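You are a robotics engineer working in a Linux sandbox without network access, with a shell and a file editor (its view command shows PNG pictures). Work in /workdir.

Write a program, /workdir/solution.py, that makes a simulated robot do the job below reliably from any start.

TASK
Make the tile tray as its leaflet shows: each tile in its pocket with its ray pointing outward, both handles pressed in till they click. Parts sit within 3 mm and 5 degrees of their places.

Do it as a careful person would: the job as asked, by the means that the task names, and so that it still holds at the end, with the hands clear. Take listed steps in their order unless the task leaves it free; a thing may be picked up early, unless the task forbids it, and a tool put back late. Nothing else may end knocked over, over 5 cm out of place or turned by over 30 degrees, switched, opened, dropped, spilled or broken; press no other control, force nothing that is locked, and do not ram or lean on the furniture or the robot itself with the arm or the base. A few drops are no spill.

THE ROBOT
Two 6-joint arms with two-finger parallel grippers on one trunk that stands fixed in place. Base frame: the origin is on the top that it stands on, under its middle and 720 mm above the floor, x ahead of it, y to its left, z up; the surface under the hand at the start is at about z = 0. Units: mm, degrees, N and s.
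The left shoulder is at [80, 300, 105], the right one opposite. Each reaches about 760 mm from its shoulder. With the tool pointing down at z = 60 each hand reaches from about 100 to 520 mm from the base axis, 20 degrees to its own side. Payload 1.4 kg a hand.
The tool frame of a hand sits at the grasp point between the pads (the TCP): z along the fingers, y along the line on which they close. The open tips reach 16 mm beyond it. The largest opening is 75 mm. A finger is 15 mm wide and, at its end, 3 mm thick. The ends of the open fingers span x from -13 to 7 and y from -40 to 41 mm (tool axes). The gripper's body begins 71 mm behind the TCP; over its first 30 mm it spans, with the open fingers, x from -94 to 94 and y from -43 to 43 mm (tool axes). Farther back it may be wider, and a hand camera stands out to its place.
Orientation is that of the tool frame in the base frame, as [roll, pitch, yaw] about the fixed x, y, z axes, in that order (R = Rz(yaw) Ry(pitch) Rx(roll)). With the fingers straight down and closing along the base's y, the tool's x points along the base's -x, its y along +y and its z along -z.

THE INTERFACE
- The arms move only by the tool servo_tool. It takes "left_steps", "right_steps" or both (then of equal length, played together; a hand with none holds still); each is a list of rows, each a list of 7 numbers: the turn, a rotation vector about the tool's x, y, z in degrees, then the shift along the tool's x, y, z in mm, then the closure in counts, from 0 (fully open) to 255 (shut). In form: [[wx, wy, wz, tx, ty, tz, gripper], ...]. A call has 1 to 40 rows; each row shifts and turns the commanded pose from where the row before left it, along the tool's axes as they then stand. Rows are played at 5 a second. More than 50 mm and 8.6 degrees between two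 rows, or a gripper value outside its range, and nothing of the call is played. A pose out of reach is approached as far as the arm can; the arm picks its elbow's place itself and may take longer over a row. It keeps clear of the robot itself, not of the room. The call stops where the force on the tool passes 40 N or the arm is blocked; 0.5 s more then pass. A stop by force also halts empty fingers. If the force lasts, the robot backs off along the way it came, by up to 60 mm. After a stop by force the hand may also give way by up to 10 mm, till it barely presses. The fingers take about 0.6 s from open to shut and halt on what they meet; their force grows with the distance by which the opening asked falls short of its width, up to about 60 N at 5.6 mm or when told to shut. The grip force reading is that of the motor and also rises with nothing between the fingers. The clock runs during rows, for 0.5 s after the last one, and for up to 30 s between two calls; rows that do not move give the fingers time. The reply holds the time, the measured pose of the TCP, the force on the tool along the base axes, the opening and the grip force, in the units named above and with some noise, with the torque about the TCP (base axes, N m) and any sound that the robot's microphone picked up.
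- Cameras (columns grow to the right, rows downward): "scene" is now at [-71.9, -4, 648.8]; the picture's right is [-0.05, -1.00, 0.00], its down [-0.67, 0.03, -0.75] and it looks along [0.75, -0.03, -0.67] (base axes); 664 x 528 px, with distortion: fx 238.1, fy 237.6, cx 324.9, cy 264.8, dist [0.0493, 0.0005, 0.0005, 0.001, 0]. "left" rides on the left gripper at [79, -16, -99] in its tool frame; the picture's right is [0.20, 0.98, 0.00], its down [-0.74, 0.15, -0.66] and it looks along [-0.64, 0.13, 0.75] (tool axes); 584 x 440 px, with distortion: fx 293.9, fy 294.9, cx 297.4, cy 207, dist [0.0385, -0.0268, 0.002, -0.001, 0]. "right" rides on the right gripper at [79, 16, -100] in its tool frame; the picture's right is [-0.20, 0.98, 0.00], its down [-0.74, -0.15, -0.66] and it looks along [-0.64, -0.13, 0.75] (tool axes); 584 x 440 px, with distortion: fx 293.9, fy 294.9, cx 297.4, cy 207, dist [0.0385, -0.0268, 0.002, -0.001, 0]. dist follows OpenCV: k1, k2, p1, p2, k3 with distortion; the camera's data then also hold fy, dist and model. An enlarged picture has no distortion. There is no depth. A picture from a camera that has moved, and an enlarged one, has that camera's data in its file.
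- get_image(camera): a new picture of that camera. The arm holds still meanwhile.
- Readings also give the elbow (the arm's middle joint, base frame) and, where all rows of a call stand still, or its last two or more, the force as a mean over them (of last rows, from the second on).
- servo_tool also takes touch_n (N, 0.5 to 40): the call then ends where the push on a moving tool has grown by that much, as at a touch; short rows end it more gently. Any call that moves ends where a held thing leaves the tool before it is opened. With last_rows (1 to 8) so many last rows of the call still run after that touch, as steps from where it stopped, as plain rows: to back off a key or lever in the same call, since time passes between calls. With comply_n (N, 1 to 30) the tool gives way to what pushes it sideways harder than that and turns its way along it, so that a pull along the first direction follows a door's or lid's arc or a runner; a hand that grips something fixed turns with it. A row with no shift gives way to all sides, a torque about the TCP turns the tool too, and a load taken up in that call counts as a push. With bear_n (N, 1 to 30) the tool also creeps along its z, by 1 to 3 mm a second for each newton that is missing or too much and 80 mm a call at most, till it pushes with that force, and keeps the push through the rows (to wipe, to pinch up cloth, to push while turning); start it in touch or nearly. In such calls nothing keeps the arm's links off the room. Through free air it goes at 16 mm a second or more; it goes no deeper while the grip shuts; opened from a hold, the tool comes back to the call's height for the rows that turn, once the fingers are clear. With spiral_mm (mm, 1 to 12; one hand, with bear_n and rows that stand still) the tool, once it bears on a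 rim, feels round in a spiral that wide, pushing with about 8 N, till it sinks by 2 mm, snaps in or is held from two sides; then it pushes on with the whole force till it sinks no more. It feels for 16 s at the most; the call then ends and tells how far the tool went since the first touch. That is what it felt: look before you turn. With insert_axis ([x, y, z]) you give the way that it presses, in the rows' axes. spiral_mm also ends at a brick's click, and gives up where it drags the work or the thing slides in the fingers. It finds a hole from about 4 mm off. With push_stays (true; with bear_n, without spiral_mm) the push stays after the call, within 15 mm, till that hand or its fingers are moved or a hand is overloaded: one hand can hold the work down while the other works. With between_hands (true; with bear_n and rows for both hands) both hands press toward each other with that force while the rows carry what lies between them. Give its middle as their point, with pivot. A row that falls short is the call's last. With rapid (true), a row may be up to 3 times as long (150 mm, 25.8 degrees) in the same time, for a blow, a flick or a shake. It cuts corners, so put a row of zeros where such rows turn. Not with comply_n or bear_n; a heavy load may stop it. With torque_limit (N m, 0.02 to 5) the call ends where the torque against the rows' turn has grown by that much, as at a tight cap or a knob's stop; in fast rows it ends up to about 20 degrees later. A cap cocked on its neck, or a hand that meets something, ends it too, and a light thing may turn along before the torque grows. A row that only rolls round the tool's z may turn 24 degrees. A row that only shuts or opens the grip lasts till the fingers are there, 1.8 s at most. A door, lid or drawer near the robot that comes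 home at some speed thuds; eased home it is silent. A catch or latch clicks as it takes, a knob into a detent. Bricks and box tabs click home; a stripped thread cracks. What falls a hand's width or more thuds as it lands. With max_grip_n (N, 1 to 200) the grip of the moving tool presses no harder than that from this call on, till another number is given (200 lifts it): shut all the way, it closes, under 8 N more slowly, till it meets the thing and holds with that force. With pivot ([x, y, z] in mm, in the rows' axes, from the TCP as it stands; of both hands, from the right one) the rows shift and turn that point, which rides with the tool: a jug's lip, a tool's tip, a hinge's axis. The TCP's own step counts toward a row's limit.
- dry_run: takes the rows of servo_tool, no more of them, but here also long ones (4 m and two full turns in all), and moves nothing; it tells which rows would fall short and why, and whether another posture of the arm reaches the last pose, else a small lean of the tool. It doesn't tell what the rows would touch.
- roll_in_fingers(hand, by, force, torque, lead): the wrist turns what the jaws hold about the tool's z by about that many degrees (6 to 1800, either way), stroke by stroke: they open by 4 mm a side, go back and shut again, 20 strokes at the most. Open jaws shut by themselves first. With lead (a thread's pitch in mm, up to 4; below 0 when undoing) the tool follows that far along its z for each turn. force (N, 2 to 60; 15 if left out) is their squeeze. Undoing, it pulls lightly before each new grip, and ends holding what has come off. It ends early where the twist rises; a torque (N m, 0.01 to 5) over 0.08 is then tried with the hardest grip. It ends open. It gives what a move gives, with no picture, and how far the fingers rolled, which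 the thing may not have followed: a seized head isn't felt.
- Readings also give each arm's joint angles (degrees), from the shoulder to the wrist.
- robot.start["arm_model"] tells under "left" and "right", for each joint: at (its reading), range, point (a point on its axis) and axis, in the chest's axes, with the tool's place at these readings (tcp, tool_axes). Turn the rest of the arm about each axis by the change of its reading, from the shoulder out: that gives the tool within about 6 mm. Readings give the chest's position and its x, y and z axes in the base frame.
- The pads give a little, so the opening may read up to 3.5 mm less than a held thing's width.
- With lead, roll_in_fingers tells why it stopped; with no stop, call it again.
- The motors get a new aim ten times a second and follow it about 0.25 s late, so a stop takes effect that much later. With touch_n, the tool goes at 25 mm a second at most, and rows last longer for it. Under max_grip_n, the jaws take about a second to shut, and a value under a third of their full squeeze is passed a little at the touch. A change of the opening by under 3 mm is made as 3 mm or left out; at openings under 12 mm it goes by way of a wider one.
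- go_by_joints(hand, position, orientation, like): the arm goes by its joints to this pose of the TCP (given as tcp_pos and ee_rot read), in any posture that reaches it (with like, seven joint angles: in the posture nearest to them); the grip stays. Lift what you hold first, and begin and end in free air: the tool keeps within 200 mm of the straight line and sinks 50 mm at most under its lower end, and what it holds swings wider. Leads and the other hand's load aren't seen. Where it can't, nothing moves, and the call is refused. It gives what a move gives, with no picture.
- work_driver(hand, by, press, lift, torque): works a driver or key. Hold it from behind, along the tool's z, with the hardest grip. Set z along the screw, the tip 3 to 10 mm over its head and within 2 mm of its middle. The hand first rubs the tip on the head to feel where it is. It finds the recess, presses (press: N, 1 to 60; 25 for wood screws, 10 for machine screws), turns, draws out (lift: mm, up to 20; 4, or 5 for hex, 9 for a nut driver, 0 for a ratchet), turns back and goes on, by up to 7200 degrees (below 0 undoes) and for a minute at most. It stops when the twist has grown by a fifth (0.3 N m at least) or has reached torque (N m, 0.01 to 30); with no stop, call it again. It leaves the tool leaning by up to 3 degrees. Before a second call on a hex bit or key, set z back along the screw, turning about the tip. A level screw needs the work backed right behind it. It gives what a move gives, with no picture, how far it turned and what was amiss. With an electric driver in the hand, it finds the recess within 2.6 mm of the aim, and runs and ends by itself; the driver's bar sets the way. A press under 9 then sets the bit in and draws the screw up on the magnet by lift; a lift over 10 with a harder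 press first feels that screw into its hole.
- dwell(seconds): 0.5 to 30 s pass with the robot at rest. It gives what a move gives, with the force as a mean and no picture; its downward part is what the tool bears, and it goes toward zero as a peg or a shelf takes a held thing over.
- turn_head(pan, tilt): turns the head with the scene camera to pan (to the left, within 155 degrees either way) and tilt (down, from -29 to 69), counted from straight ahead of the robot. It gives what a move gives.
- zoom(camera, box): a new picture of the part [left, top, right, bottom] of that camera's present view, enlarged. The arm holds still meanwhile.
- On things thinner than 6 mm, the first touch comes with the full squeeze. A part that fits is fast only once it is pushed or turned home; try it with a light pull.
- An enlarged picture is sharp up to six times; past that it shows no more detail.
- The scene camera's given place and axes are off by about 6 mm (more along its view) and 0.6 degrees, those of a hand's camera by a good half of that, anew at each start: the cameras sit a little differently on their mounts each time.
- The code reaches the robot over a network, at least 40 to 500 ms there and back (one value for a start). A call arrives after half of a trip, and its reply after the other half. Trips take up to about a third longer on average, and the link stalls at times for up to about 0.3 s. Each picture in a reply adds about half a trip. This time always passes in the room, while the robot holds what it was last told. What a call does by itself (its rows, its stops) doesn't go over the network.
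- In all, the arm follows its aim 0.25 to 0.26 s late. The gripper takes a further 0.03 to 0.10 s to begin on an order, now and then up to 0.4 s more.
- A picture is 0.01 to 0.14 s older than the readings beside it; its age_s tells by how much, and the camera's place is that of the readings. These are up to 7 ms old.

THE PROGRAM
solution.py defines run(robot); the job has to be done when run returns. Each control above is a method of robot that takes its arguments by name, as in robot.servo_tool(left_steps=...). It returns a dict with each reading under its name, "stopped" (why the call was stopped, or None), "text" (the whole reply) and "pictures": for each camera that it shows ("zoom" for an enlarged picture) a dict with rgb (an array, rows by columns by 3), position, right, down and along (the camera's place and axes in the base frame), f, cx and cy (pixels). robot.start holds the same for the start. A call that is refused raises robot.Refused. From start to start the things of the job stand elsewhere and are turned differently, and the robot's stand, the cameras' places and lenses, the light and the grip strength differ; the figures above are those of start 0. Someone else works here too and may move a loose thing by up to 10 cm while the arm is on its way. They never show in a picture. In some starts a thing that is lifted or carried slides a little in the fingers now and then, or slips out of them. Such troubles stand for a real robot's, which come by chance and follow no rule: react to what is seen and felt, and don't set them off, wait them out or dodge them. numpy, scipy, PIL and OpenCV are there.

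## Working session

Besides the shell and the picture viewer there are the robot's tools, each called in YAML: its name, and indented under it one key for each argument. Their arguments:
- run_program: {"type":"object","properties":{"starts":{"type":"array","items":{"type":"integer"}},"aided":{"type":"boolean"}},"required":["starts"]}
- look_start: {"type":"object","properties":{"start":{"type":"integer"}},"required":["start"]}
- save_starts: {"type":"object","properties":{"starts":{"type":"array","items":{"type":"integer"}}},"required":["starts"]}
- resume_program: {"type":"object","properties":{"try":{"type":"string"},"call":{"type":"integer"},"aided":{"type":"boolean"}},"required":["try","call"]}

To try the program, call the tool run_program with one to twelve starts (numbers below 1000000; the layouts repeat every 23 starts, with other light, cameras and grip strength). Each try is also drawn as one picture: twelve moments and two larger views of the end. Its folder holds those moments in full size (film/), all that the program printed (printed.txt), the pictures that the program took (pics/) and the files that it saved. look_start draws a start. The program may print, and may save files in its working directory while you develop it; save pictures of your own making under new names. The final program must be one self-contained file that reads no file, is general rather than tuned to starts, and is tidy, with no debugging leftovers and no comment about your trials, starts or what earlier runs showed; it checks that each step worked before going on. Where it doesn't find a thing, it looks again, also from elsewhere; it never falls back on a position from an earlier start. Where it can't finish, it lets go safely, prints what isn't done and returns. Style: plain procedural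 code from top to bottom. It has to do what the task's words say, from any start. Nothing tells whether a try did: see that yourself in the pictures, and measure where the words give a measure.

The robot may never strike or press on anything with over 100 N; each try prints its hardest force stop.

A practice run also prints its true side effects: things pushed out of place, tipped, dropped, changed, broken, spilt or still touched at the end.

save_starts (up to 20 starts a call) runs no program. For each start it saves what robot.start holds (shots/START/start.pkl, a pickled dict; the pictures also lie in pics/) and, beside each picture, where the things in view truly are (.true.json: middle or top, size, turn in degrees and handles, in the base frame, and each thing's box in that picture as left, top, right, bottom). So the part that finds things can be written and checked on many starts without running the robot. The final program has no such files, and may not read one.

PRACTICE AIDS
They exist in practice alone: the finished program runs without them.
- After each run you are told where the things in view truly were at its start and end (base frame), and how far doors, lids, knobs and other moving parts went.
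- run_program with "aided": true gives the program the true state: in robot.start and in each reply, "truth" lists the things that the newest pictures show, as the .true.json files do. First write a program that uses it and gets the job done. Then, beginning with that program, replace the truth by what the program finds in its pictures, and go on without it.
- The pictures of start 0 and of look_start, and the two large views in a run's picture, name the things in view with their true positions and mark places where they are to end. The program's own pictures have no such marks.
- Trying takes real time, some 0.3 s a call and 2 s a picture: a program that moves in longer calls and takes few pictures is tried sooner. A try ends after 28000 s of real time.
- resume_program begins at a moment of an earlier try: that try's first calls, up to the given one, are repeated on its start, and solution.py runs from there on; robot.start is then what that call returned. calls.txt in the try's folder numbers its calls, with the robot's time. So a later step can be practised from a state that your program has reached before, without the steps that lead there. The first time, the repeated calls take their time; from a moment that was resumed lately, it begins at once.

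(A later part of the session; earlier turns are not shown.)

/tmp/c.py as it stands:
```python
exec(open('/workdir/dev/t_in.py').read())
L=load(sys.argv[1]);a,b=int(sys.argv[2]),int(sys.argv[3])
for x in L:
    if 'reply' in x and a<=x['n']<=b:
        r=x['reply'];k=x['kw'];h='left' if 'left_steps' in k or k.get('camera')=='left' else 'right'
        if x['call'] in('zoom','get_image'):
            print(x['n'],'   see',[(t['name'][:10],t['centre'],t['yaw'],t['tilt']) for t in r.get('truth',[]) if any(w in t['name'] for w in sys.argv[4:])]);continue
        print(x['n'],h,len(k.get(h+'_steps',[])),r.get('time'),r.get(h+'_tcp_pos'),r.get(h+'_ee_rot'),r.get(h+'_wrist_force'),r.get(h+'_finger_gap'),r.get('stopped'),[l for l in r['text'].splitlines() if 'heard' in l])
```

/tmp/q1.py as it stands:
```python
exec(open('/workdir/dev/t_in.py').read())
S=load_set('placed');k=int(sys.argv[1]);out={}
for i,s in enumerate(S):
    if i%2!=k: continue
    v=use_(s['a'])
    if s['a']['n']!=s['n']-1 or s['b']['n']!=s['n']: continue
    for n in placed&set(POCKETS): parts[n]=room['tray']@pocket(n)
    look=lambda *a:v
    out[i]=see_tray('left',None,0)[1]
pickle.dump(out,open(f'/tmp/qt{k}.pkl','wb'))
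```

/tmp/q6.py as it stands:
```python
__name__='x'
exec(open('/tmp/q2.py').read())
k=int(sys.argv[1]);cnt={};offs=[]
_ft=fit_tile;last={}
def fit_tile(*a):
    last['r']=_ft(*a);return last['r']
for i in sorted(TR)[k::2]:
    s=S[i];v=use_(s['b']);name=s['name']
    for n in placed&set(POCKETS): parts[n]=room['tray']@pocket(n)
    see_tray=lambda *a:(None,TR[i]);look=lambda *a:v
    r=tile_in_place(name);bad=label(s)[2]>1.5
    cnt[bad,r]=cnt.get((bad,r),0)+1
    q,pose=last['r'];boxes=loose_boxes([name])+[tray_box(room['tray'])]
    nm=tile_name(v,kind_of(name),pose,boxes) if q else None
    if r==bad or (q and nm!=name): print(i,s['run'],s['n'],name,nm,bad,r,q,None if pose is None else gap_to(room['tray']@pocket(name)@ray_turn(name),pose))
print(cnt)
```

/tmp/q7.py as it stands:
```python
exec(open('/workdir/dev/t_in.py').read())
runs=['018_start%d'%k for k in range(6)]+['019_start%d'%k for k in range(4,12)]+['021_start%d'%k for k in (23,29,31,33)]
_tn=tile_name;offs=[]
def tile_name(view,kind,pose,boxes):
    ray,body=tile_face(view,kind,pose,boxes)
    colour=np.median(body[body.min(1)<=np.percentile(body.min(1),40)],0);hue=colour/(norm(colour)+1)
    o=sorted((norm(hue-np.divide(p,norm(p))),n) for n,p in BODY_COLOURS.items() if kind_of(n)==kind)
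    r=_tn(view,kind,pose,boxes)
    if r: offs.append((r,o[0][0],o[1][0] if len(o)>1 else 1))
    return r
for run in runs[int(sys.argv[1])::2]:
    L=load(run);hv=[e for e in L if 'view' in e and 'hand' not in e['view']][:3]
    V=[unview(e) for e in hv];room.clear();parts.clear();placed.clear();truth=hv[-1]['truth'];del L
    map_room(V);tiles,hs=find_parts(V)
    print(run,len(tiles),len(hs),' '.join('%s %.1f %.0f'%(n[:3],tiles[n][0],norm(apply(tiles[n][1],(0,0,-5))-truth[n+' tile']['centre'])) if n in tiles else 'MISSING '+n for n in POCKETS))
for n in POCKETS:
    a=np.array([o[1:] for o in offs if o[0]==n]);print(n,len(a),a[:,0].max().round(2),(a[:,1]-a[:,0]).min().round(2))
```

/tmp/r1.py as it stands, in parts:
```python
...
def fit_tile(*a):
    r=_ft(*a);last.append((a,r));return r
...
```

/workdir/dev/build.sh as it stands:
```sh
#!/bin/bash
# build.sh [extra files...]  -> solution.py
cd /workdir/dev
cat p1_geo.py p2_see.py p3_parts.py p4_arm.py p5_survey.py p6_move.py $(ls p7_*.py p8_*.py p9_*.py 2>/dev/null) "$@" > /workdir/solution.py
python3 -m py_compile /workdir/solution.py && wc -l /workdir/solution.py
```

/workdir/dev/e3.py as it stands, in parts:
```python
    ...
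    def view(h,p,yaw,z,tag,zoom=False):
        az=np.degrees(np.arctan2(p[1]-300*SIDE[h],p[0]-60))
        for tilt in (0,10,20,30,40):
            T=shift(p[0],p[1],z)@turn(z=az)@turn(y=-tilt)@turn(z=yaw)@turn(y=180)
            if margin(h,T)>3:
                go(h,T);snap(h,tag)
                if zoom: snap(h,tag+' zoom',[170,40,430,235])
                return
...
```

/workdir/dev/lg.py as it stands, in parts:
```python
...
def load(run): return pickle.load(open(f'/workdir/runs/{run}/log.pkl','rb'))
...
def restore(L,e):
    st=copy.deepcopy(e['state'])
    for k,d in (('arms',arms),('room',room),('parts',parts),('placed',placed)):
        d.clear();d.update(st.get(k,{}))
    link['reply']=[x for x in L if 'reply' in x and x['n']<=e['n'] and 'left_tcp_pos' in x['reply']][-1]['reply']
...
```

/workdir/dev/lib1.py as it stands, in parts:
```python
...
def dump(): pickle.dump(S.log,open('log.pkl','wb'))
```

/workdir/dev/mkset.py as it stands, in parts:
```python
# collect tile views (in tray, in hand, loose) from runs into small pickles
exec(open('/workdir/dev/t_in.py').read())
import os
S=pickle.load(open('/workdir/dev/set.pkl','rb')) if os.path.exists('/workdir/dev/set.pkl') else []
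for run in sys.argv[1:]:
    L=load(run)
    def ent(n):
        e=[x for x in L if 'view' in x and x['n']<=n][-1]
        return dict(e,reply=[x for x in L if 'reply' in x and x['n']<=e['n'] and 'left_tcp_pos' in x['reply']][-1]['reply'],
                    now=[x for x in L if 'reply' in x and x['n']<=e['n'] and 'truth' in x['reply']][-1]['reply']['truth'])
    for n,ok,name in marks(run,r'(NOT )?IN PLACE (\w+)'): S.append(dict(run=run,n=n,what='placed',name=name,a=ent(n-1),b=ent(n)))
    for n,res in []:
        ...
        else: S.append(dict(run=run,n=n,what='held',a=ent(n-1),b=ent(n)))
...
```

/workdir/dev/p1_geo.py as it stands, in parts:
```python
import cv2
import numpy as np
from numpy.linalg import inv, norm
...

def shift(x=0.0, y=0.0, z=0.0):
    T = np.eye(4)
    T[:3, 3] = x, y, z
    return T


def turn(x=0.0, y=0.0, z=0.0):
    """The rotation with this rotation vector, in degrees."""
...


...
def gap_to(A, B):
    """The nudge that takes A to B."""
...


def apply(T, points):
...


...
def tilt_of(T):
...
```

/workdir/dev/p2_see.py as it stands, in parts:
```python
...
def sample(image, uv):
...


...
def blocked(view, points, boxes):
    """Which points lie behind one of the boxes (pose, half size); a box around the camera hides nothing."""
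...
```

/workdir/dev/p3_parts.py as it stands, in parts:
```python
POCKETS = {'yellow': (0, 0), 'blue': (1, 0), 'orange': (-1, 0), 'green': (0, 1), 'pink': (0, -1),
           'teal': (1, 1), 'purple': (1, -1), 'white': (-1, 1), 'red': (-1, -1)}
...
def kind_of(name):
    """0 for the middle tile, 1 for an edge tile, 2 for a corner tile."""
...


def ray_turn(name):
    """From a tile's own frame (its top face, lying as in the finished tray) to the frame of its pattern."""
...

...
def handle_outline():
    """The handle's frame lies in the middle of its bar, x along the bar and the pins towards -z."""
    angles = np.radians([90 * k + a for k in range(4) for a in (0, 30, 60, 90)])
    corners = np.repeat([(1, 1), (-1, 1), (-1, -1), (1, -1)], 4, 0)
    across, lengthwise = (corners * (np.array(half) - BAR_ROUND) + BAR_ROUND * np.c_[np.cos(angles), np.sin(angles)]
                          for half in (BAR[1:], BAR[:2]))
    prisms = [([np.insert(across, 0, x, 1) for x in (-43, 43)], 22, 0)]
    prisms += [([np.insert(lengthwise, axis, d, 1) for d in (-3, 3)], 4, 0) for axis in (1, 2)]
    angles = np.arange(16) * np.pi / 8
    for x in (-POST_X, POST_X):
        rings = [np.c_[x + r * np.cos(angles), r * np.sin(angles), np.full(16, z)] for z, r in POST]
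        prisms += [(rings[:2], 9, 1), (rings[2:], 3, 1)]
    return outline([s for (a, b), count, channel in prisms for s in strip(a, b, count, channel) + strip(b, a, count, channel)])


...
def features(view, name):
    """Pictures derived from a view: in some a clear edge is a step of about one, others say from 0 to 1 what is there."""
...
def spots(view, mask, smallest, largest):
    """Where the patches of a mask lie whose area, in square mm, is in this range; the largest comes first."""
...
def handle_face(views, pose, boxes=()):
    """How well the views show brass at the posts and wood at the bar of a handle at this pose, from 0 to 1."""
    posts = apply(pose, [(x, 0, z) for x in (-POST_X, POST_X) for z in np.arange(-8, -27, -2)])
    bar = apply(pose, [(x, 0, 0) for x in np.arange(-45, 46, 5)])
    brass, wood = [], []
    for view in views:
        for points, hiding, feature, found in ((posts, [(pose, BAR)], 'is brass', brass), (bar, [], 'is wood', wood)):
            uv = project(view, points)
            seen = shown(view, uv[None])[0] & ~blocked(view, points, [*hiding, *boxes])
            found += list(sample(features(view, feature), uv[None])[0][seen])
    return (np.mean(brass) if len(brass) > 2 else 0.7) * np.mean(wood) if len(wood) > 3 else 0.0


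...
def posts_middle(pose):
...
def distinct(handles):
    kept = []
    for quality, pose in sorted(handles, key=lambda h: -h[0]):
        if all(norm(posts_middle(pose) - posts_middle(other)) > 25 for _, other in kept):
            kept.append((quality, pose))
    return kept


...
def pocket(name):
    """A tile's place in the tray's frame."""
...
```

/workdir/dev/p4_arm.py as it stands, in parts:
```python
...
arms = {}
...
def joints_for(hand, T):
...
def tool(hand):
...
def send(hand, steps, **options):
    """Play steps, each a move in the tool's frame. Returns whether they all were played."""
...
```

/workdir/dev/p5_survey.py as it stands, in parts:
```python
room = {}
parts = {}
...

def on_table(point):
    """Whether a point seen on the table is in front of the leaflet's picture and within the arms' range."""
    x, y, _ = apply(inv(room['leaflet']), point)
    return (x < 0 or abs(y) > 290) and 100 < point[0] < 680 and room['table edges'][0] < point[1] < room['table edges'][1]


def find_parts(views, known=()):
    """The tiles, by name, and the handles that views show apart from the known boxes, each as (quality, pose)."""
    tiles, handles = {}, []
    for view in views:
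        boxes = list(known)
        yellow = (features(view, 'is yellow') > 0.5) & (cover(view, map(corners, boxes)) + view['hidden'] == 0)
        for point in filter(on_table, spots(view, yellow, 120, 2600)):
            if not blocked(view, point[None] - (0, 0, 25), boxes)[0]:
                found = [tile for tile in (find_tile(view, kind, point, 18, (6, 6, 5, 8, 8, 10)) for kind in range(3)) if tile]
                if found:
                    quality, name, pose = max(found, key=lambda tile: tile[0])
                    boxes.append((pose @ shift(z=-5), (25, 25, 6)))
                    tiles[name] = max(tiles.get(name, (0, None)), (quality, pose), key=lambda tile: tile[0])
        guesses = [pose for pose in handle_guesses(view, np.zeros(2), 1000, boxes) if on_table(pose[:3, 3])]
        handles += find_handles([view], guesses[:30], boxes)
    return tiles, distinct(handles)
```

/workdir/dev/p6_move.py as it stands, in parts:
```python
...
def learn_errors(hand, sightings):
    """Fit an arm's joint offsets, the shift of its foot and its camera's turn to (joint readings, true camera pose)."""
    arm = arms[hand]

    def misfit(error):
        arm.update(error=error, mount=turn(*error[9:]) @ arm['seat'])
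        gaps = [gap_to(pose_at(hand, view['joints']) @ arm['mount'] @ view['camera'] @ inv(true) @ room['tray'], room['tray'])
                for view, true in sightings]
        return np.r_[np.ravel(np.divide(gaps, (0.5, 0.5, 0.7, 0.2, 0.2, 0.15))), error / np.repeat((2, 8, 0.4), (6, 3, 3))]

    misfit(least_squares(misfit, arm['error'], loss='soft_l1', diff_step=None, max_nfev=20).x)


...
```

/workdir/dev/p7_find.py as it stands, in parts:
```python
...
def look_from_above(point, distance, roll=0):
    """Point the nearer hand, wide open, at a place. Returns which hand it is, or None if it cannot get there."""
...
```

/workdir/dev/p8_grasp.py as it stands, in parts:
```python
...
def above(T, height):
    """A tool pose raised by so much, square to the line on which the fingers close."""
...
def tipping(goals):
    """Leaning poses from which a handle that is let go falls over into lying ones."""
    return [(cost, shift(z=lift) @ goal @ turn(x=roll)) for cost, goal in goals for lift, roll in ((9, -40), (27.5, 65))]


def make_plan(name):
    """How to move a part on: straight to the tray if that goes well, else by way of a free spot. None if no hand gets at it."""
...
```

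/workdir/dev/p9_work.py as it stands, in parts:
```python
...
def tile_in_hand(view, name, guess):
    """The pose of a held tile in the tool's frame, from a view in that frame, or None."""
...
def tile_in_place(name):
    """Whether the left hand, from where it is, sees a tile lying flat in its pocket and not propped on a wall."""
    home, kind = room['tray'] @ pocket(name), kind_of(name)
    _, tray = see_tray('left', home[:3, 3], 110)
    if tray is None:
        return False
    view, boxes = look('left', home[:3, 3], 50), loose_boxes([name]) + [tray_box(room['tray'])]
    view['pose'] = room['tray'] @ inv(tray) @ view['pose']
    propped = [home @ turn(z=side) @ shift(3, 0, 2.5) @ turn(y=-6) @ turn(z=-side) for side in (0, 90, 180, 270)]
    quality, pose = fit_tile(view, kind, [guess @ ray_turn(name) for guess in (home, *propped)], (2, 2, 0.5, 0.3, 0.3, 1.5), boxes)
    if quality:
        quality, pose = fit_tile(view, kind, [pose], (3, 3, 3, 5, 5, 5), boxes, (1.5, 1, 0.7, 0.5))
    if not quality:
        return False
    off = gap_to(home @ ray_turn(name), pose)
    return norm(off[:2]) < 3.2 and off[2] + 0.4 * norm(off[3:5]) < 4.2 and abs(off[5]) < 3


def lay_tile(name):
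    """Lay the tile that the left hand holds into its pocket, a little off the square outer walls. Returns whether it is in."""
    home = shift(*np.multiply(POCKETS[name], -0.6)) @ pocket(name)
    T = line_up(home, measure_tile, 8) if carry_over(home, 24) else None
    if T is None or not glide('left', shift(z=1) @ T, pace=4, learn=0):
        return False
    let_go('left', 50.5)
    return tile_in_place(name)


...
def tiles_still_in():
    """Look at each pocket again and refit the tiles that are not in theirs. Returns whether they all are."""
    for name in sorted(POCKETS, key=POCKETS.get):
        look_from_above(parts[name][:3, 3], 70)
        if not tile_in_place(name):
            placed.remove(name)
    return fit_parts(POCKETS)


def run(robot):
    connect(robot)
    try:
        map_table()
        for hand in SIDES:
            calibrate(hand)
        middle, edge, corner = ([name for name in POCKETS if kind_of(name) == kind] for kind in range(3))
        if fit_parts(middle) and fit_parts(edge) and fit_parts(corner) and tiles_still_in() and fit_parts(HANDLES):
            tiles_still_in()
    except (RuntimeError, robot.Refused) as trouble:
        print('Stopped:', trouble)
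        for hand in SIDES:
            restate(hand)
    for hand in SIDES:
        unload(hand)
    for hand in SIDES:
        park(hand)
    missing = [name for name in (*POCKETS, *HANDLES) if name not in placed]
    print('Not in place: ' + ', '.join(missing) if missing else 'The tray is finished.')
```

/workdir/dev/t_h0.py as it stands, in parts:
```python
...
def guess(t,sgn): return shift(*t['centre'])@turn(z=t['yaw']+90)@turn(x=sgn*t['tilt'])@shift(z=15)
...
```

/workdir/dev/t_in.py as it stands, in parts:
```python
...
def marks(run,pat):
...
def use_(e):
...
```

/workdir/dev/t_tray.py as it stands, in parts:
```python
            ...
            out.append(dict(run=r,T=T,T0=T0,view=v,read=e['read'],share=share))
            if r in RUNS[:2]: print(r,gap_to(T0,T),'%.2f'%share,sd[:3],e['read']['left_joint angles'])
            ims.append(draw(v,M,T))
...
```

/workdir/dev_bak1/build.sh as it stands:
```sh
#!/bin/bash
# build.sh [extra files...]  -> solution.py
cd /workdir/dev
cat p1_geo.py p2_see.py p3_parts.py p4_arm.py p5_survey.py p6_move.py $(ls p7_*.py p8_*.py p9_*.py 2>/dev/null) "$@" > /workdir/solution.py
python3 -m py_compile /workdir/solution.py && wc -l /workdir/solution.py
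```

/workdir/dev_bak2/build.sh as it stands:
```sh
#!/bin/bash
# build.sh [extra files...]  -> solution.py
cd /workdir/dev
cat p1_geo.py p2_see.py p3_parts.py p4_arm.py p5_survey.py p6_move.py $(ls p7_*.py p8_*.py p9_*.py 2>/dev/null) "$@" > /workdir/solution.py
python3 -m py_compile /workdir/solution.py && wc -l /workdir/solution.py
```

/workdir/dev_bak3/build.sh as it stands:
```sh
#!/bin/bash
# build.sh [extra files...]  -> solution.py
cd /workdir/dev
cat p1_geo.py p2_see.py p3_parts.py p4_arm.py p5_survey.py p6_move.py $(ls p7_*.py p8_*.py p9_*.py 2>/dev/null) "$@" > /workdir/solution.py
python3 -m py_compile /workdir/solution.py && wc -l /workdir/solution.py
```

View /workdir/pics/m.png

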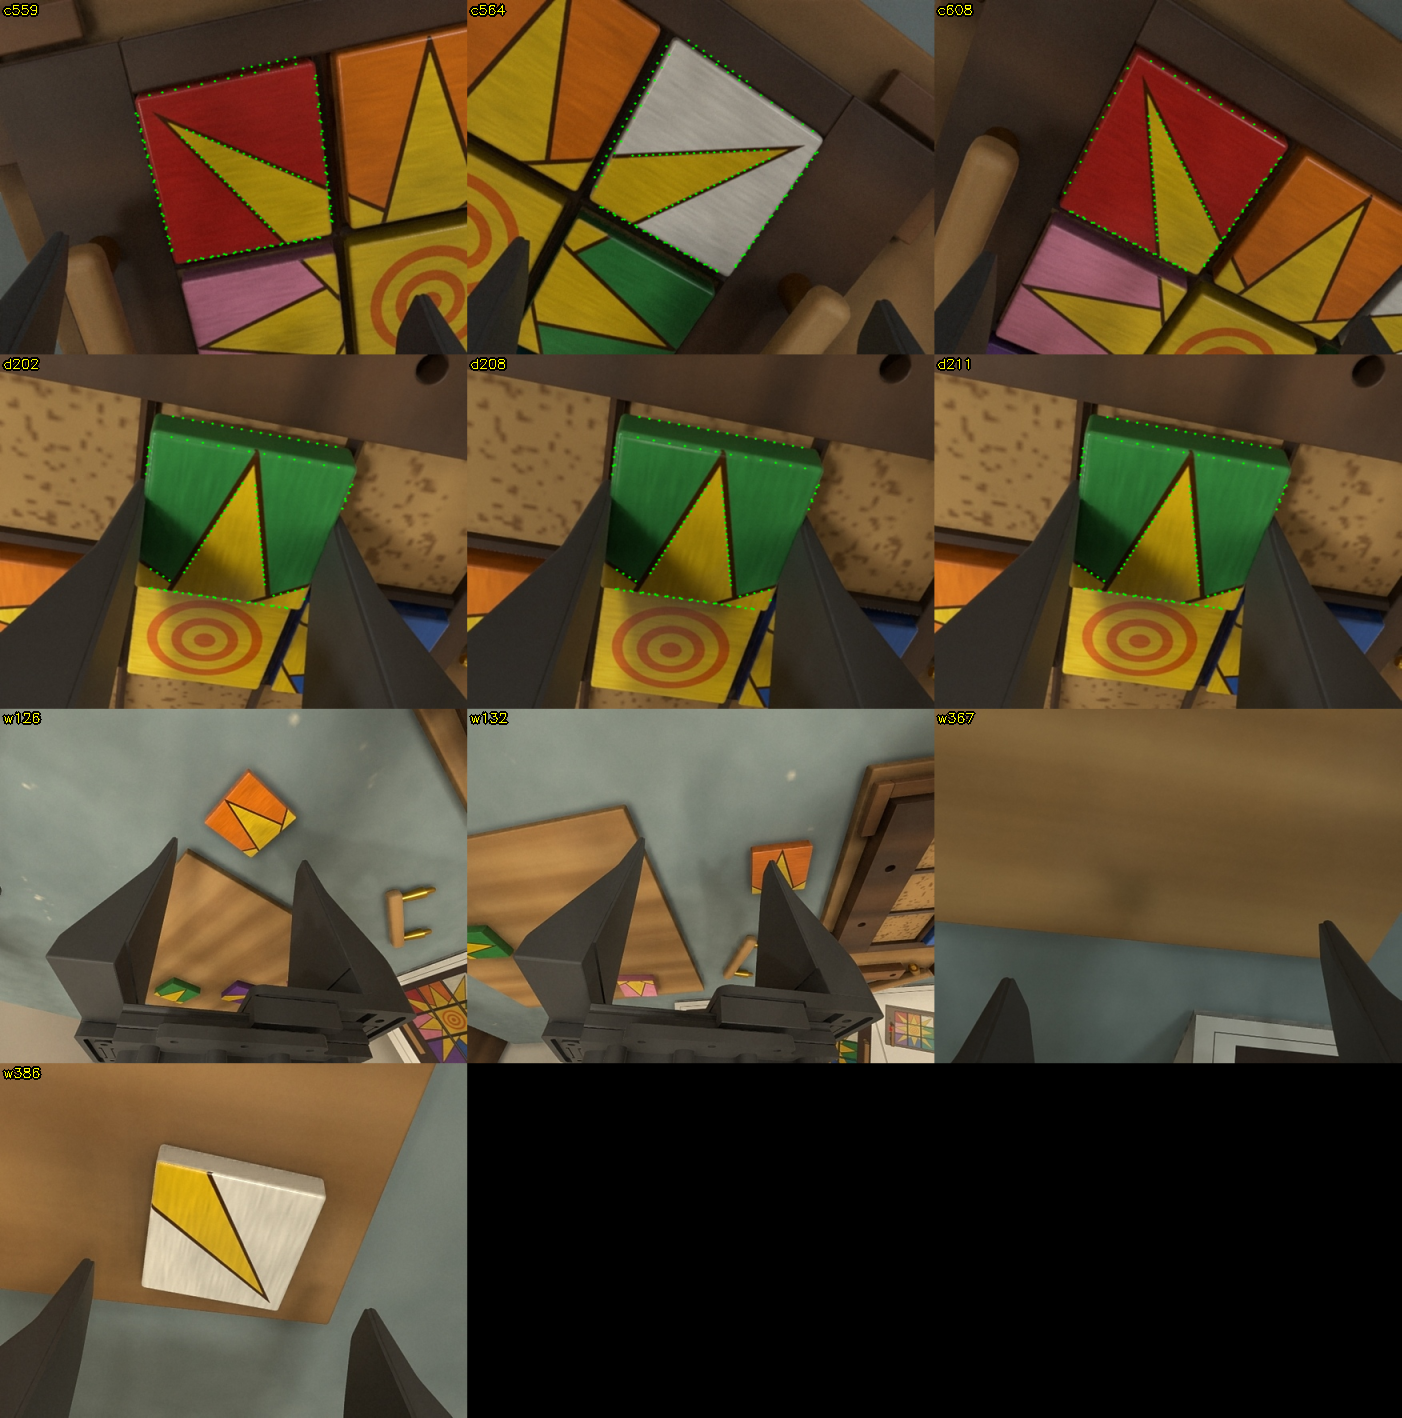

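```bash
cd /workdir/dev; python3 - <<'E'
def sub(f,a,b):
    s=open(f).read(); assert s.count(a)==1,(f,a,s.count(a)); open(f,'w').write(s.replace(a,b))
sub('p5_survey.py','''def on_table(point):
    """Whether a point seen on the table is in front of the leaflet's picture and within the arms' range."""
    x, y, _ = apply(inv(room['leaflet']), point)
    return (x < 0 or abs(y) > 290) and 100 < point[0] < 680 and room['table edges'][0] < point[1] < room['table edges'][1]
''','''def worth_a_look(view, point):
    """Whether a point on the table is seen steeply enough, in front of the leaflet's picture and within the arms' range."""
    x, y, _ = apply(inv(room['leaflet']), point)
    sight, (right, left) = view['pose'][:3, 3] - point, room['table edges']
    return sight[2] > 0.52 * norm(sight) and (x < 0 or abs(y) > 290) and 100 < point[0] < 680 and right < point[1] < left
''')
sub('p5_survey.py','''        for point in filter(on_table, spots(view, yellow, 120, 2600)):
            if not blocked(''','''        for point in spots(view, yellow, 120, 2600):
            if worth_a_look(view, point) and not blocked(''')
sub('p5_survey.py',"if on_table(pose[:3, 3])]","if worth_a_look(view, pose[:3, 3])]")
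sub('p9_work.py','''    if quality:
        quality, pose = fit_tile(view, kind, [pose], (3, 3, 3, 5, 5, 5), boxes, (1.5, 1, 0.7, 0.5))
''','''    if quality and (quality < 1.7 or tilt_of(pose) > 3):
        quality, pose = fit_tile(view, kind, [pose], (3, 3, 3, 5, 5, 5), boxes, (1.5, 1, 0.7, 0.5))
''')
sub('p9_work.py','''        look_from_above(parts[name][:3, 3], 70)
        if not tile_in_place(name):
''','''        if not any(look_from_above(parts[name][:3, 3], 70, roll) and tile_in_place(name) for roll in (0, 45, -45)):
''')
sub('p9_work.py',"-0.6)) @ pocket(name)","-0.8)) @ pocket(name)")
E
python3 /tmp/c.py 022_start25 240 250 pink | cut -c1-200; python3 - <<'E'
exec(open('/workdir/dev/t_in.py').read())
L=load('022_start25')
for x in L:
    if 'reply' in x and 243<=x['n']<=246: print(x['n'],x['reply']['left_joint angles'],x['reply']['text'][:300].replace('\n',' | '))
e=[e for e in L if 'view' in e and e['n']<=241][-1];restore(L,e)
parts['pink']=[e for e in L if 'view' in e and e['n']>241][0]['state']['parts']['pink']
p=make_plan('pink');T=above(p['start']@p['grasp'],45);print(joints_for('left',T),T[:3,3])
E
```

```text
240    see [('pink tile', [269.0, -197.0, 15.0], -85.0, 0)]
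241    see [('pink tile', [269.0, -197.0, 15.0], -85.0, 0)]
242 right 4 459.0 [247.6, -202.3, 130.2] [-179.7, 1.5, -153.7] [0.0, -0.7, -0.2] 74.9 None []
243 right 24 464.5 [74.8, -523.2, 133.1] [-179.4, 2.1, 95.5] [0.6, -0.4, 0.1] 74.9 None []
244 left 20 469.3 [259.2, -183.1, 76.4] [179.9, 20.0, 93.5] [1.9, -2.3, 1.5] 74.9 None []
245 right 0 470.3 [74.7, -523.2, 133.1] [-179.5, 2.1, 95.5] [0.9, -0.7, 0.3] 74.9 None []
246 left 6 472.2 [249.3, -156.8, 103.0] [-180.0, 19.8, 93.6] [1.5, -2.4, 0.7] 74.9 None []
247 left 19 476.8 [298.0, 319.2, 130.0] [-179.5, -0.8, -177.4] [1.6, 0.0, 0.7] 74.9 None []
248 right 18 481.1 [271.0, -299.1, 131.0] [-180.0, 1.9, 179.9] [1.0, -1.2, 0.5] 74.9 None []
249 right 7 483.2 [266.1, -195.7, 80.2] [-179.9, 2.1, -154.0] [0.6, -0.7, 0.9] 74.9 None []
250    see [('pink tile', [269.0, -197.0, 15.0], -85.0, 0)]
243 [-5.1, 3.1, 0.0, 100.6, 76.9, 89.4, -2.5] time: 464.5 | left_tcp_pos: [298.8, 321.2, 128.7] | left_ee_rot: [-179.4, -0.7, -177.4] | left_wrist_force: [-0.3, 0.8, -1.0] | left_mean force: [0.52, -0.14, -0.65] | left_torque: [-0.03, -0.03, -0.03] | left_finger_gap: 51.0 | left_grasp_force: 0.1 | left_joint angles: [-5.1, 3.1, 0.0, 100.6, 76.9, 89.4, -2.5] | le
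244 [67.0, 56.8, 0.0, 31.3, 72.9, 83.6, -18.4] time: 469.3 | left_tcp_pos: [259.2, -183.1, 76.4] | left_ee_rot: [179.9, 20.0, 93.5] | left_wrist_force: [1.9, -2.3, 1.5] | left_torque: [0.05, 0.0, 0.03] | left_finger_gap: 74.9 | left_grasp_force: 0.0 | left_joint angles: [67.0, 56.8, 0.0, 31.3, 72.9, 83.6, -18.4] | left_elbow: [154.1, 78.1, 249.9] | right_tcp_pos:
245 [67.0, 57.0, 0.0, 31.1, 73.3, 83.6, -18.4] time: 470.3 | left_tcp_pos: [259.0, -182.3, 75.8] | left_ee_rot: [-180.0, 19.7, 93.5] | left_wrist_force: [-0.3, 1.5, -0.8] | left_torque: [-0.02, -0.02, 0.0] | left_finger_gap: 74.9 | left_grasp_force: 0.0 | left_joint angles: [67.0, 57.0, 0.0, 31.1, 73.3, 83.6, -18.4] | left_elbow: [154.1, 77.9, 248.9] | right_tcp_
246 [66.9, 46.3, 0.0, 44.4, 70.5, 83.6, -18.4] time: 472.2 | left_tcp_pos: [249.3, -156.8, 103.0] | left_ee_rot: [-180.0, 19.8, 93.6] | left_wrist_force: [1.5, -2.4, 0.7] | left_torque: [-0.01, 0.01, -0.03] | left_finger_gap: 74.9 | left_grasp_force: 0.1 | left_joint angles: [66.9, 46.3, 0.0, 44.4, 70.5, 83.6, -18.4] | left_elbow: [143.0, 106.2, 287.0] | right_tc
[-66.55  58.8   28.26  74.73  -6.71 -18.96] [ 264.57 -187.29   75.69]
```

```bash
cd /workdir/dev; export OMP_NUM_THREADS=1 OPENBLAS_NUM_THREADS=1; python3 mkset.py 022_start{24,25,26,27,28,30,32,34,46,52,54,56}; (python3 /tmp/q1.py 0 & python3 /tmp/q1.py 1; wait); (python3 /tmp/q6.py 0 >/tmp/o0 & python3 /tmp/q6.py 1 >/tmp/o1; wait); cat /tmp/o0 /tmp/o1; sed -i "s/^runs=.*/runs=['022_start%d'%k for k in (24,25,26,27,28,30,32,34,46,52,54,56)]/" /tmp/q7.py; (python3 /tmp/q7.py 0 >/tmp/o0 & python3 /tmp/q7.py 1 >/tmp/o1; wait); grep -h 022 /tmp/o0 /tmp/o1; grep -h "survey" /workdir/runs/022_start*/printed.txt
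```

```text
638
178 021_start23 243 orange None False False 0.0 None
382 022_start26 539 white white False False 1.9185848580073255 [-1.91 -0.2   3.46 -2.75  0.04 -0.42]
582 022_start52 600 red red False False 1.8401639548946866 [-1.41  0.28  3.87  3.41 -0.16  0.32]
{(np.False_, np.True_): 291, (np.True_, np.False_): 25, (np.False_, False): 3}
571 022_start52 559 red red False False 1.8393255696833333 [-1.21  0.07  3.62  3.32 -0.1   0.46]
581 022_start52 592 red red False False 1.8369257381360624 [-1.26  0.08  4.07  3.6   0.18  0.44]
{(np.False_, np.True_): 298, (np.True_, np.False_): 19, (np.False_, np.False_): 2}
022_start24 9 2 yel 1.9 19 blu 1.9 20 ora 1.7 16 gre 1.9 17 pin 1.9 20 tea 1.8 20 pur 1.9 17 whi 1.9 20 red 1.8 16
022_start26 9 2 yel 1.8 8 blu 1.9 8 ora 1.8 6 gre 1.8 7 pin 1.9 7 tea 1.8 8 pur 1.8 7 whi 1.9 9 red 1.8 10
022_start28 9 2 yel 1.9 9 blu 1.9 12 ora 1.8 8 gre 1.8 9 pin 1.9 13 tea 1.8 7 pur 1.7 9 whi 1.9 9 red 1.9 10
022_start32 9 2 yel 1.9 6 blu 1.9 6 ora 1.7 7 gre 1.9 6 pin 1.8 5 tea 1.8 3 pur 1.8 5 whi 1.9 7 red 1.9 3
022_start46 9 2 yel 1.9 5 blu 1.8 5 ora 1.8 5 gre 1.9 4 pin 1.9 7 tea 1.8 4 pur 1.9 6 whi 1.9 3 red 1.8 7
022_start54 9 2 yel 1.7 9 blu 1.8 9 ora 1.8 7 gre 1.8 12 pin 1.9 10 tea 1.9 10 pur 1.9 8 whi 1.9 11 red 1.9 10
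022_start25 9 2 yel 1.8 8 blu 2.0 4 ora 1.9 3 gre 1.9 4 pin 1.9 3 tea 1.8 5 pur 1.8 6 whi 1.9 2 red 1.9 5
022_start27 9 2 yel 1.7 9 blu 1.9 7 ora 1.9 9 gre 2.0 10 pin 1.9 8 tea 1.9 7 pur 1.8 10 whi 2.0 7 red 1.9 12
022_start30 9 2 yel 1.9 8 blu 1.9 7 ora 1.8 10 gre 1.9 7 pin 2.0 2 tea 1.8 4 pur 1.8 6 whi 1.9 4 red 1.9 4
022_start34 9 1 yel 1.9 12 blu 1.9 7 ora 1.8 13 gre 1.8 6 pin 2.0 5 tea 1.8 11 pur 1.8 11 whi 1.9 6 red 1.9 8
022_start52 7 2 yel 1.8 10 blu 1.9 10 ora 1.8 12 gre 1.7 14 MISSING pink tea 1.9 12 pur 1.8 11 MISSING white red 1.9 11
022_start56 9 2 yel 1.9 18 blu 1.8 18 ora 1.7 17 gre 1.9 19 pin 1.9 19 tea 1.8 19 pur 1.8 18 whi 1.9 19 red 1.9 18
[8 17s] survey 11 missing []
[8 18s] survey 11 missing []
[8 17s] survey 11 missing []
[8 16s] survey 11 missing []
[8 16s] survey 11 missing []
[8 16s] survey 11 missing []
[8 17s] survey 11 missing []
[8 16s] survey 11 missing []
[8 17s] survey 11 missing []
[8 16s] survey 9 missing ['pink', 'white']
[8 18s] survey 11 missing []
[8 16s] survey 11 missing []
```

```bash
cd /workdir/dev; grep -v "^ *$" ../runs/022_start46/printed.txt | awk -F'[][ ]' '$2>=205 && $2<=240' | cut -c1-200; ./build.sh; cat > /tmp/lint.py <<'E'
import ast,builtins,collections
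src=open('/workdir/solution.py').read();t=ast.parse(src)
loads=collections.Counter(n.id for n in ast.walk(t) if isinstance(n,ast.Name) and isinstance(n.ctx,ast.Load))
top=[]
for n in t.body:
    if isinstance(n,ast.FunctionDef): top.append(n.name)
    elif isinstance(n,ast.Assign): top+=[m.id for x in n.targets for m in ast.walk(x) if isinstance(m,ast.Name)]
    elif isinstance(n,(ast.Import,ast.ImportFrom)): top+=[a.asname or a.name for a in n.names]
print('unused globals',[n for n in top if not loads[n]],'dups',[n for n,c in collections.Counter(top).items() if c>1])
for f in [n for n in t.body if isinstance(n,ast.FunctionDef)]:
    st={n.id for n in ast.walk(f) if isinstance(n,ast.Name) and isinstance(n.ctx,ast.Store)}|{a.arg for g in ast.walk(f) if isinstance(g,(ast.FunctionDef,ast.Lambda)) for a in [*g.args.args,*g.args.kwonlyargs,*([g.args.vararg] if g.args.vararg else []),*([g.args.kwarg] if g.args.kwarg else [])]}|{g.name for g in ast.walk(f) if isinstance(g,(ast.FunctionDef,ast.ExceptHandler)) and g is not f}
    ld={n.id for n in ast.walk(f) if isinstance(n,ast.Name) and isinstance(n.ctx,ast.Load)}
    u=st-ld-{'_'};und=ld-st-set(top)-set(dir(builtins));sh=st&set(top)
    if u or und or sh: print(f.name,'unused',u,'undefined',und,'shadows',sh)
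print('no doc:',[n.name for n in t.body if isinstance(n,ast.FunctionDef) and not ast.get_docstring(n)])
L=[len(l) for l in src.splitlines()];print('long lines',sum(l>120 for l in L),sum(l>130 for l in L),max(L))
E
python3 /tmp/lint.py; grep -n "options\|\*\*" /workdir/solution.py | grep -v " \*\* " | head
```

```text
[205 352s]   measure [-2.4  1.2  0.4 -0.  -0.2 -0.2] slid [-0.3  0.1  0.8 -0.1  1.5 -0.2] off [ 0.3 -1.3  7.4  1.2 -0.4  0.2] true [ 0.  -1.   7.6]
[208 354s]   measure [-2.1  1.3  0.4  0.  -0.2 -0.2] slid [ 0.5  0.2 -0.6 -0.1 -6.   0.5] off [-0.1 -0.5  7.9 -5.8  0.3 -0.6] true [ 0.  -1.   7.6]
[211 357s]   measure [-2.7  1.7  0.7 -0.1 -0.2 -0.2] slid [ 0.2 -0.5  0.1  0.   3.4 -0.2] off [ 0.2 -0.9  6.9  3.3 -0.1 -0. ] true [ 0.  -1.   6.6]
[214 360s]   measure [-2.4  1.2  0.6 -0.  -0.2 -0.2] slid [-0.9  0.5  0.2 -0.   2.4 -0.3] off [-0.3 -1.1  8.2  2.2 -0.   0.6] true [ 0.  -1.   7.6]
[217 363s]   measure [-2.2  1.1  0.3 -0.  -0.3 -0.2] slid [-0.  -0.1  0.3  0.   0.4 -0.1] off [-0.2  0.5  9.1  0.5 -0.   0.1] true [0.  1.  8.6]
[217 363s]   line_up True
[218 365s]   let go; lag [0.7 1.3 3.  0.4 0.2 0. ]
[220 368s] STOPPED stopped in row 5 (left hand): the held thing left the tool; the commanded pose is now the measured one
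[220 368s] RESTATE left
[221 368s] RESTATE right
[225 371s] IN PLACE green (1.81, array([-0. ,  0.1,  0.1, -0.5,  0.4, -0.1])) truth (array([ 1. ,  0. , -0.4]), -1.0, 0)
[229 378s]   examine right pink [-4.1 -0.3 -0.7  0.3  0.1]
[229 378s] plan pink [ 247.9 -226.3   20.3] yaw 155 tilt 0 ('right', 'set aside', 6.0, 70, array([-1.5,  0. ,  9.5]), 0)
[232 386s]   examine right pink [-4.   0.  -1.1  0.1  0.2]
[235 392s]   grip True 46.8 [ 0.3 -0.5 -0.2  0.2  0.  -0.3]
[240 402s]   let go; lag [-1.1  0.8  2.5  0.3  0.1  0.5]
1751 /workdir/solution.py
unused globals ['run'] dups []
handle_outline unused set() undefined set() shadows {'corners'}
handle_face unused {'found'} undefined set() shadows set()
distinct unused set() undefined set() shadows {'other'}
restate unused {None} undefined set() shadows set()
send unused {None} undefined set() shadows set()
tipping unused set() undefined set() shadows {'lift'}
no doc: ['shift', 'rotvec', 'apply', 'yaw_of', 'tilt_of', 'make_view', 'project', 'sample', 'outline', 'circle', 'tray_outline', 'tile_outline', 'finger_outline', 'ramp', 'yellowness', 'corners', 'over_tray', 'posts_middle', 'distinct', 'shoulder', 'joints_for', 'read_pose', 'joints', 'tool', 'finger_gap', 'connect', 'set_grip', 'hand_points', 'part_boxes', 'loose_boxes', 'work_board', 'tray_box', 'held_boxes', 'swing_to', 'other', 'turned_like', 'tile_grasps', 'carry_over', 'clicked', 'run']
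long lines 43 6 147
652:def send(hand, steps, **options):
658:            reply = link['reply'] = link['robot'].servo_tool(**{hand + '_steps': rows[first:first + 40]}, **options)
998:    options = [(abs(tilt) + farther / 2 + abs(less) / 2, tilt, distance + farther, roll * (1 - less / 100))
1001:    for _, tilt, far, rolled in sorted(options):
```

```bash
cd /workdir/dev; cat > /tmp/s1.py <<'E'
exec(open('/workdir/dev/t_in.py').read())
out=[]
for s in (24,25,26,27,28,30,32,34,46,52,54,56):
    run=f'022_start{s}';L=load(run);V={e['n']:e for e in L if 'view' in e};R={e['n']:e['reply'] for e in L if 'reply' in e}
    grips=[n for n,*_ in marks(run,r'grip (True)')];lastn=0
    for n,*_ in marks(run,r'measure (\[)'):
        e=V.get(n-1)
        if not e or not e['state']['arms']['left']['holds'] or e['state']['arms']['left']['holds'][0] not in POCKETS or e['view'].get('hand')!='left': continue
        name=e['state']['arms']['left']['holds'][0]
        t=[t for t in R[n-1]['truth'] if t['name']==name+' tile']
        if not t: continue
        e=dict(e,reply=[R[k] for k in range(n-1,0,-1) if 'left_tcp_pos' in R[k]][0]);e.pop('truth')
        out.append(dict(run=run,n=n,e=e,first=any(lastn<g<n for g in grips),name=name,t=t[0]));lastn=n
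pickle.dump(out,open('/tmp/held.pkl','wb'));print(len(out))
E
python3 /tmp/s1.py; cat > /tmp/s2.py <<'E'
exec(open('/workdir/dev/t_in.py').read())
S=pickle.load(open('/tmp/held.pkl','rb'))
def variant(k,view,name,guess):
    if k=='old': return tile_in_hand(view,name,guess)
    kind=kind_of(name);g=guess@ray_turn(name)
    reaches={'fine':(1,.7,.5,.5),'mid':(1.5,1,.7,.5)}[k]
    q,p=fit_tile(view,kind,[g],(4,1,4,.7,6,1),(),reaches)
    return p@inv(ray_turn(name)) if q>1.7 else tile_in_hand(view,name,guess)
for k in sys.argv[1:]:
    R=[];bad=[]
    for s in S:
        v=use_(s['e']);v=dict(v,pose=inv(tool('left'))@v['pose'])
        if s['first']: ih=arms['left']['holds'][1]
        p=variant(k,v,s['name'],ih)
        if p is None: bad.append((s['run'][9:],s['n'],'none'));continue
        g=gap_to(ih,p);ih=p;err=tilt_of(tool('left')@p)-s['t']['tilt'];R.append([err,g[4],g[0],s['first']])
        if abs(err)>2.2: bad.append((s['run'][9:],s['n'],s['name'],round(float(err),1)))
    R=np.array(R);later=R[R[:,3]==0];print(k,len(R),'tilt err sd',R[:,0].std().round(2),'later pitch change sd',later[:,1].std().round(2),'x',later[:,2].std().round(2),bad)
E
export OMP_NUM_THREADS=1 OPENBLAS_NUM_THREADS=1; (python3 /tmp/s2.py old >/tmp/o0 & python3 /tmp/s2.py fine mid >/tmp/o1; wait); cat /tmp/o0 /tmp/o1
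```

```text
353
old 353 tilt err sd 0.82 later pitch change sd 0.83 x 0.44 [('26', 178, 'green', 2.2), ('30', 220, 'green', 3.6), ('46', 202, 'green', 3.7), ('46', 205, 'green', 3.9), ('46', 217, 'green', 3.7), ('52', 135, 'orange', -2.7)]
fine 353 tilt err sd 0.86 later pitch change sd 0.58 x 0.31 [('27', 199, 'green', 3.6), ('27', 203, 'green', 3.4), ('27', 206, 'green', 3.6), ('30', 220, 'green', 3.6), ('46', 291, 'teal', 2.4), ('52', 132, 'orange', 2.3), ('54', 272, 'teal', 2.3), ('54', 276, 'teal', 2.6), ('56', 87, 'blue', 2.4), ('56', 284, 'teal', 2.7)]
mid 353 tilt err sd 0.82 later pitch change sd 0.86 x 0.29 [('28', 192, 'green', 2.2), ('30', 220, 'green', 3.6), ('46', 205, 'green', 3.7), ('46', 208, 'green', 3.9), ('46', 211, 'green', -2.7), ('46', 217, 'green', 3.7), ('52', 132, 'orange', -2.3)]
```

```bash
cd /workdir/dev; python3 - <<'E'
def sub(f,a,b,n=1):
    s=open(f).read(); assert s.count(a)==n,(f,a,s.count(a)); open(f,'w').write(s.replace(a,b))
def head(f,title):
    s=open(f).read(); open(f,'w').write(f"\n\n# {'-'*20} {title}\n"+('\n' if not s.lstrip('\n').startswith('def') else '\n')+s.lstrip('\n'))
sub('p1_geo.py','import cv2\n','''"""Assemble the tile tray: the middle tile, the edge tiles, the corner tiles and then both handles.

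The head camera maps the table, and each arm learns its own errors from views of the tray. Every part is looked at from
close by before it is gripped, lined up with its place under the hand cameras, and checked once it is in. The left hand
does all the fitting; the right one passes parts on to it and watches the handles go in.

Poses are 4 x 4 matrices in mm, in the base frame unless said otherwise; angles are in degrees.
"""
import cv2
''')
sub('p1_geo.py','\n\ndef shift(','\n\n# '+'-'*20+' Poses\n\ndef shift(')
head('p2_see.py','Fitting outlines to pictures')
head('p3_parts.py','The parts and how to see them')
head('p4_arm.py','The arms')
head('p5_survey.py','The map of the table')
head('p6_move.py','Moving about')
head('p7_find.py','Finding the parts')
head('p8_grasp.py','Planning grasps')
head('p9_work.py','The work')
sub('p3_parts.py',"""    corners = np.repeat([(1, 1), (-1, 1), (-1, -1), (1, -1)], 4, 0)
    across, lengthwise = (corners * (""","""    signs = np.repeat([(1, 1), (-1, 1), (-1, -1), (1, -1)], 4, 0)
    across, lengthwise = (signs * (""")
sub('p3_parts.py',"posts_middle(other)) > 25 for _, other in kept","posts_middle(better)) > 25 for _, better in kept")
sub('p3_parts.py',"            found += list(sample(features(view, feature), uv[None])[0][seen])","            found.extend(sample(features(view, feature), uv[None])[0][seen])")
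sub('p8_grasp.py',"shift(z=lift) @ goal @ turn(x=roll)) for cost, goal in goals for lift, roll in","shift(z=up) @ goal @ turn(x=roll)) for cost, goal in goals for up, roll in")
sub('p4_arm.py',"def send(hand, steps, **options):","def send(hand, steps):")
sub('p4_arm.py',"rows[first:first + 40]}, **options)","rows[first:first + 40]})")
sub('p6_move.py',", loss='soft_l1', diff_step=None, max_nfev=20",", loss='soft_l1', max_nfev=20")
sub('p9_work.py','''    missing = [name''','''    robot.turn_head(pan=30, tilt=50)
    missing = [name''')
sub('p9_work.py',"    except (RuntimeError, robot.Refused) as trouble:","    except Exception as trouble:")
E
./build.sh; python3 /tmp/lint.py; awk 'length>126 {print FILENAME":"FNR": "$0}' p[1-9]_*.py
```

```text
1778 /workdir/solution.py
unused globals ['run'] dups []
restate unused {None} undefined set() shadows set()
send unused {None} undefined set() shadows set()
no doc: ['shift', 'rotvec', 'apply', 'yaw_of', 'tilt_of', 'make_view', 'project', 'sample', 'outline', 'circle', 'tray_outline', 'tile_outline', 'finger_outline', 'ramp', 'yellowness', 'corners', 'over_tray', 'posts_middle', 'distinct', 'shoulder', 'joints_for', 'read_pose', 'joints', 'tool', 'finger_gap', 'connect', 'set_grip', 'hand_points', 'part_boxes', 'loose_boxes', 'work_board', 'tray_box', 'held_boxes', 'swing_to', 'other', 'turned_like', 'tile_grasps', 'carry_over', 'clicked', 'run']
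long lines 42 6 147
p2_see.py:38:     """Outline samples along a prism between two cross-sections. Seen from the camera, the outside is to the right of the way from start to end."""
p2_see.py:92:     by how much all edges of a channel may seem to lie outside the model. Returns the pose and the share of points on an edge."""
p2_see.py:114:             step = np.linalg.solve(J.T @ (J * w[:, None]) + prior, J.T @ (w * miss) + prior @ np.r_[gap_to(pose, guess), 0, 0])
p3_parts.py:105:     return outline([s for (a, b), count, channel in prisms for s in strip(a, b, count, channel) + strip(b, a, count, channel)])
p3_parts.py:200:         pose, share = fit([(view, tile_images(view, kind))], TILES[kind], guess, reaches, spread, lambda _: boxes, (0.03, 0.3))
p3_parts.py:204:             match = np.corrcoef(yellowness(rgb) if kind else rgb[:, 1] / (rgb[:, 0] + 4), np.arange(len(rgb)) < len(ray))[0, 1]
p3_parts.py:352:         strips += [(apply(T, section), way @ T[:3, :3].T, 1) for section, way, channel in zip(*TILES[kind_of(name)]) if channel]
p3_parts.py:371:     """The pose of a tray that may be centimetres and degrees from the given one, and the share of its outline that matches."""
p4_arm.py:87:         link['reply'] = link['robot'].go_by_joints(hand=hand, position=reply[hand + '_tcp_pos'], orientation=reply[hand + '_ee_rot'],
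p5_survey.py:95:                 found = [tile for tile in (find_tile(view, kind, point, 18, (6, 6, 5, 8, 8, 10)) for kind in range(3)) if tile]
p6_move.py:161:     fingers, share = max((fit(pairs, model, guess, (2, 1.5, 1, 1, 0.6, 0.6), (4, 4, 4, 0.05, 0.05, 0.05)) for guess in guesses),
p7_find.py:98:     """Look for a part around where it was, then with the head, on the tray and all over the table. Returns whether it is found."""
p8_grasp.py:48:     return any(abs(gap_to(room['tray'] @ home @ same, parts[name])).max() < 8 for home in homes(name) for same in symmetries(name))
p8_grasp.py:138:     """How to move a part on: straight to the tray if that goes well, else by way of a free spot. None if no hand gets at it."""
p9_work.py:87:     """Leave a hand empty. What it holds is put down at a free spot, else right below it; what has slipped out is noted there."""
p9_work.py:167:     quality, pose = fit_tile(view, kind, [guess @ ray_turn(name) for guess in (home, *propped)], (2, 2, 0.5, 0.3, 0.3, 1.5), boxes)
p9_work.py:177:     """Lay the tile that the left hand holds into its pocket, a little off the square outer walls. Returns whether it is in."""
p9_work.py:188:     guesses = [guess] + [slide(view, [features(view, 'colour'), features(view, 'brass')], HANDLE, guess, reach, boxes) for view in views]
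```

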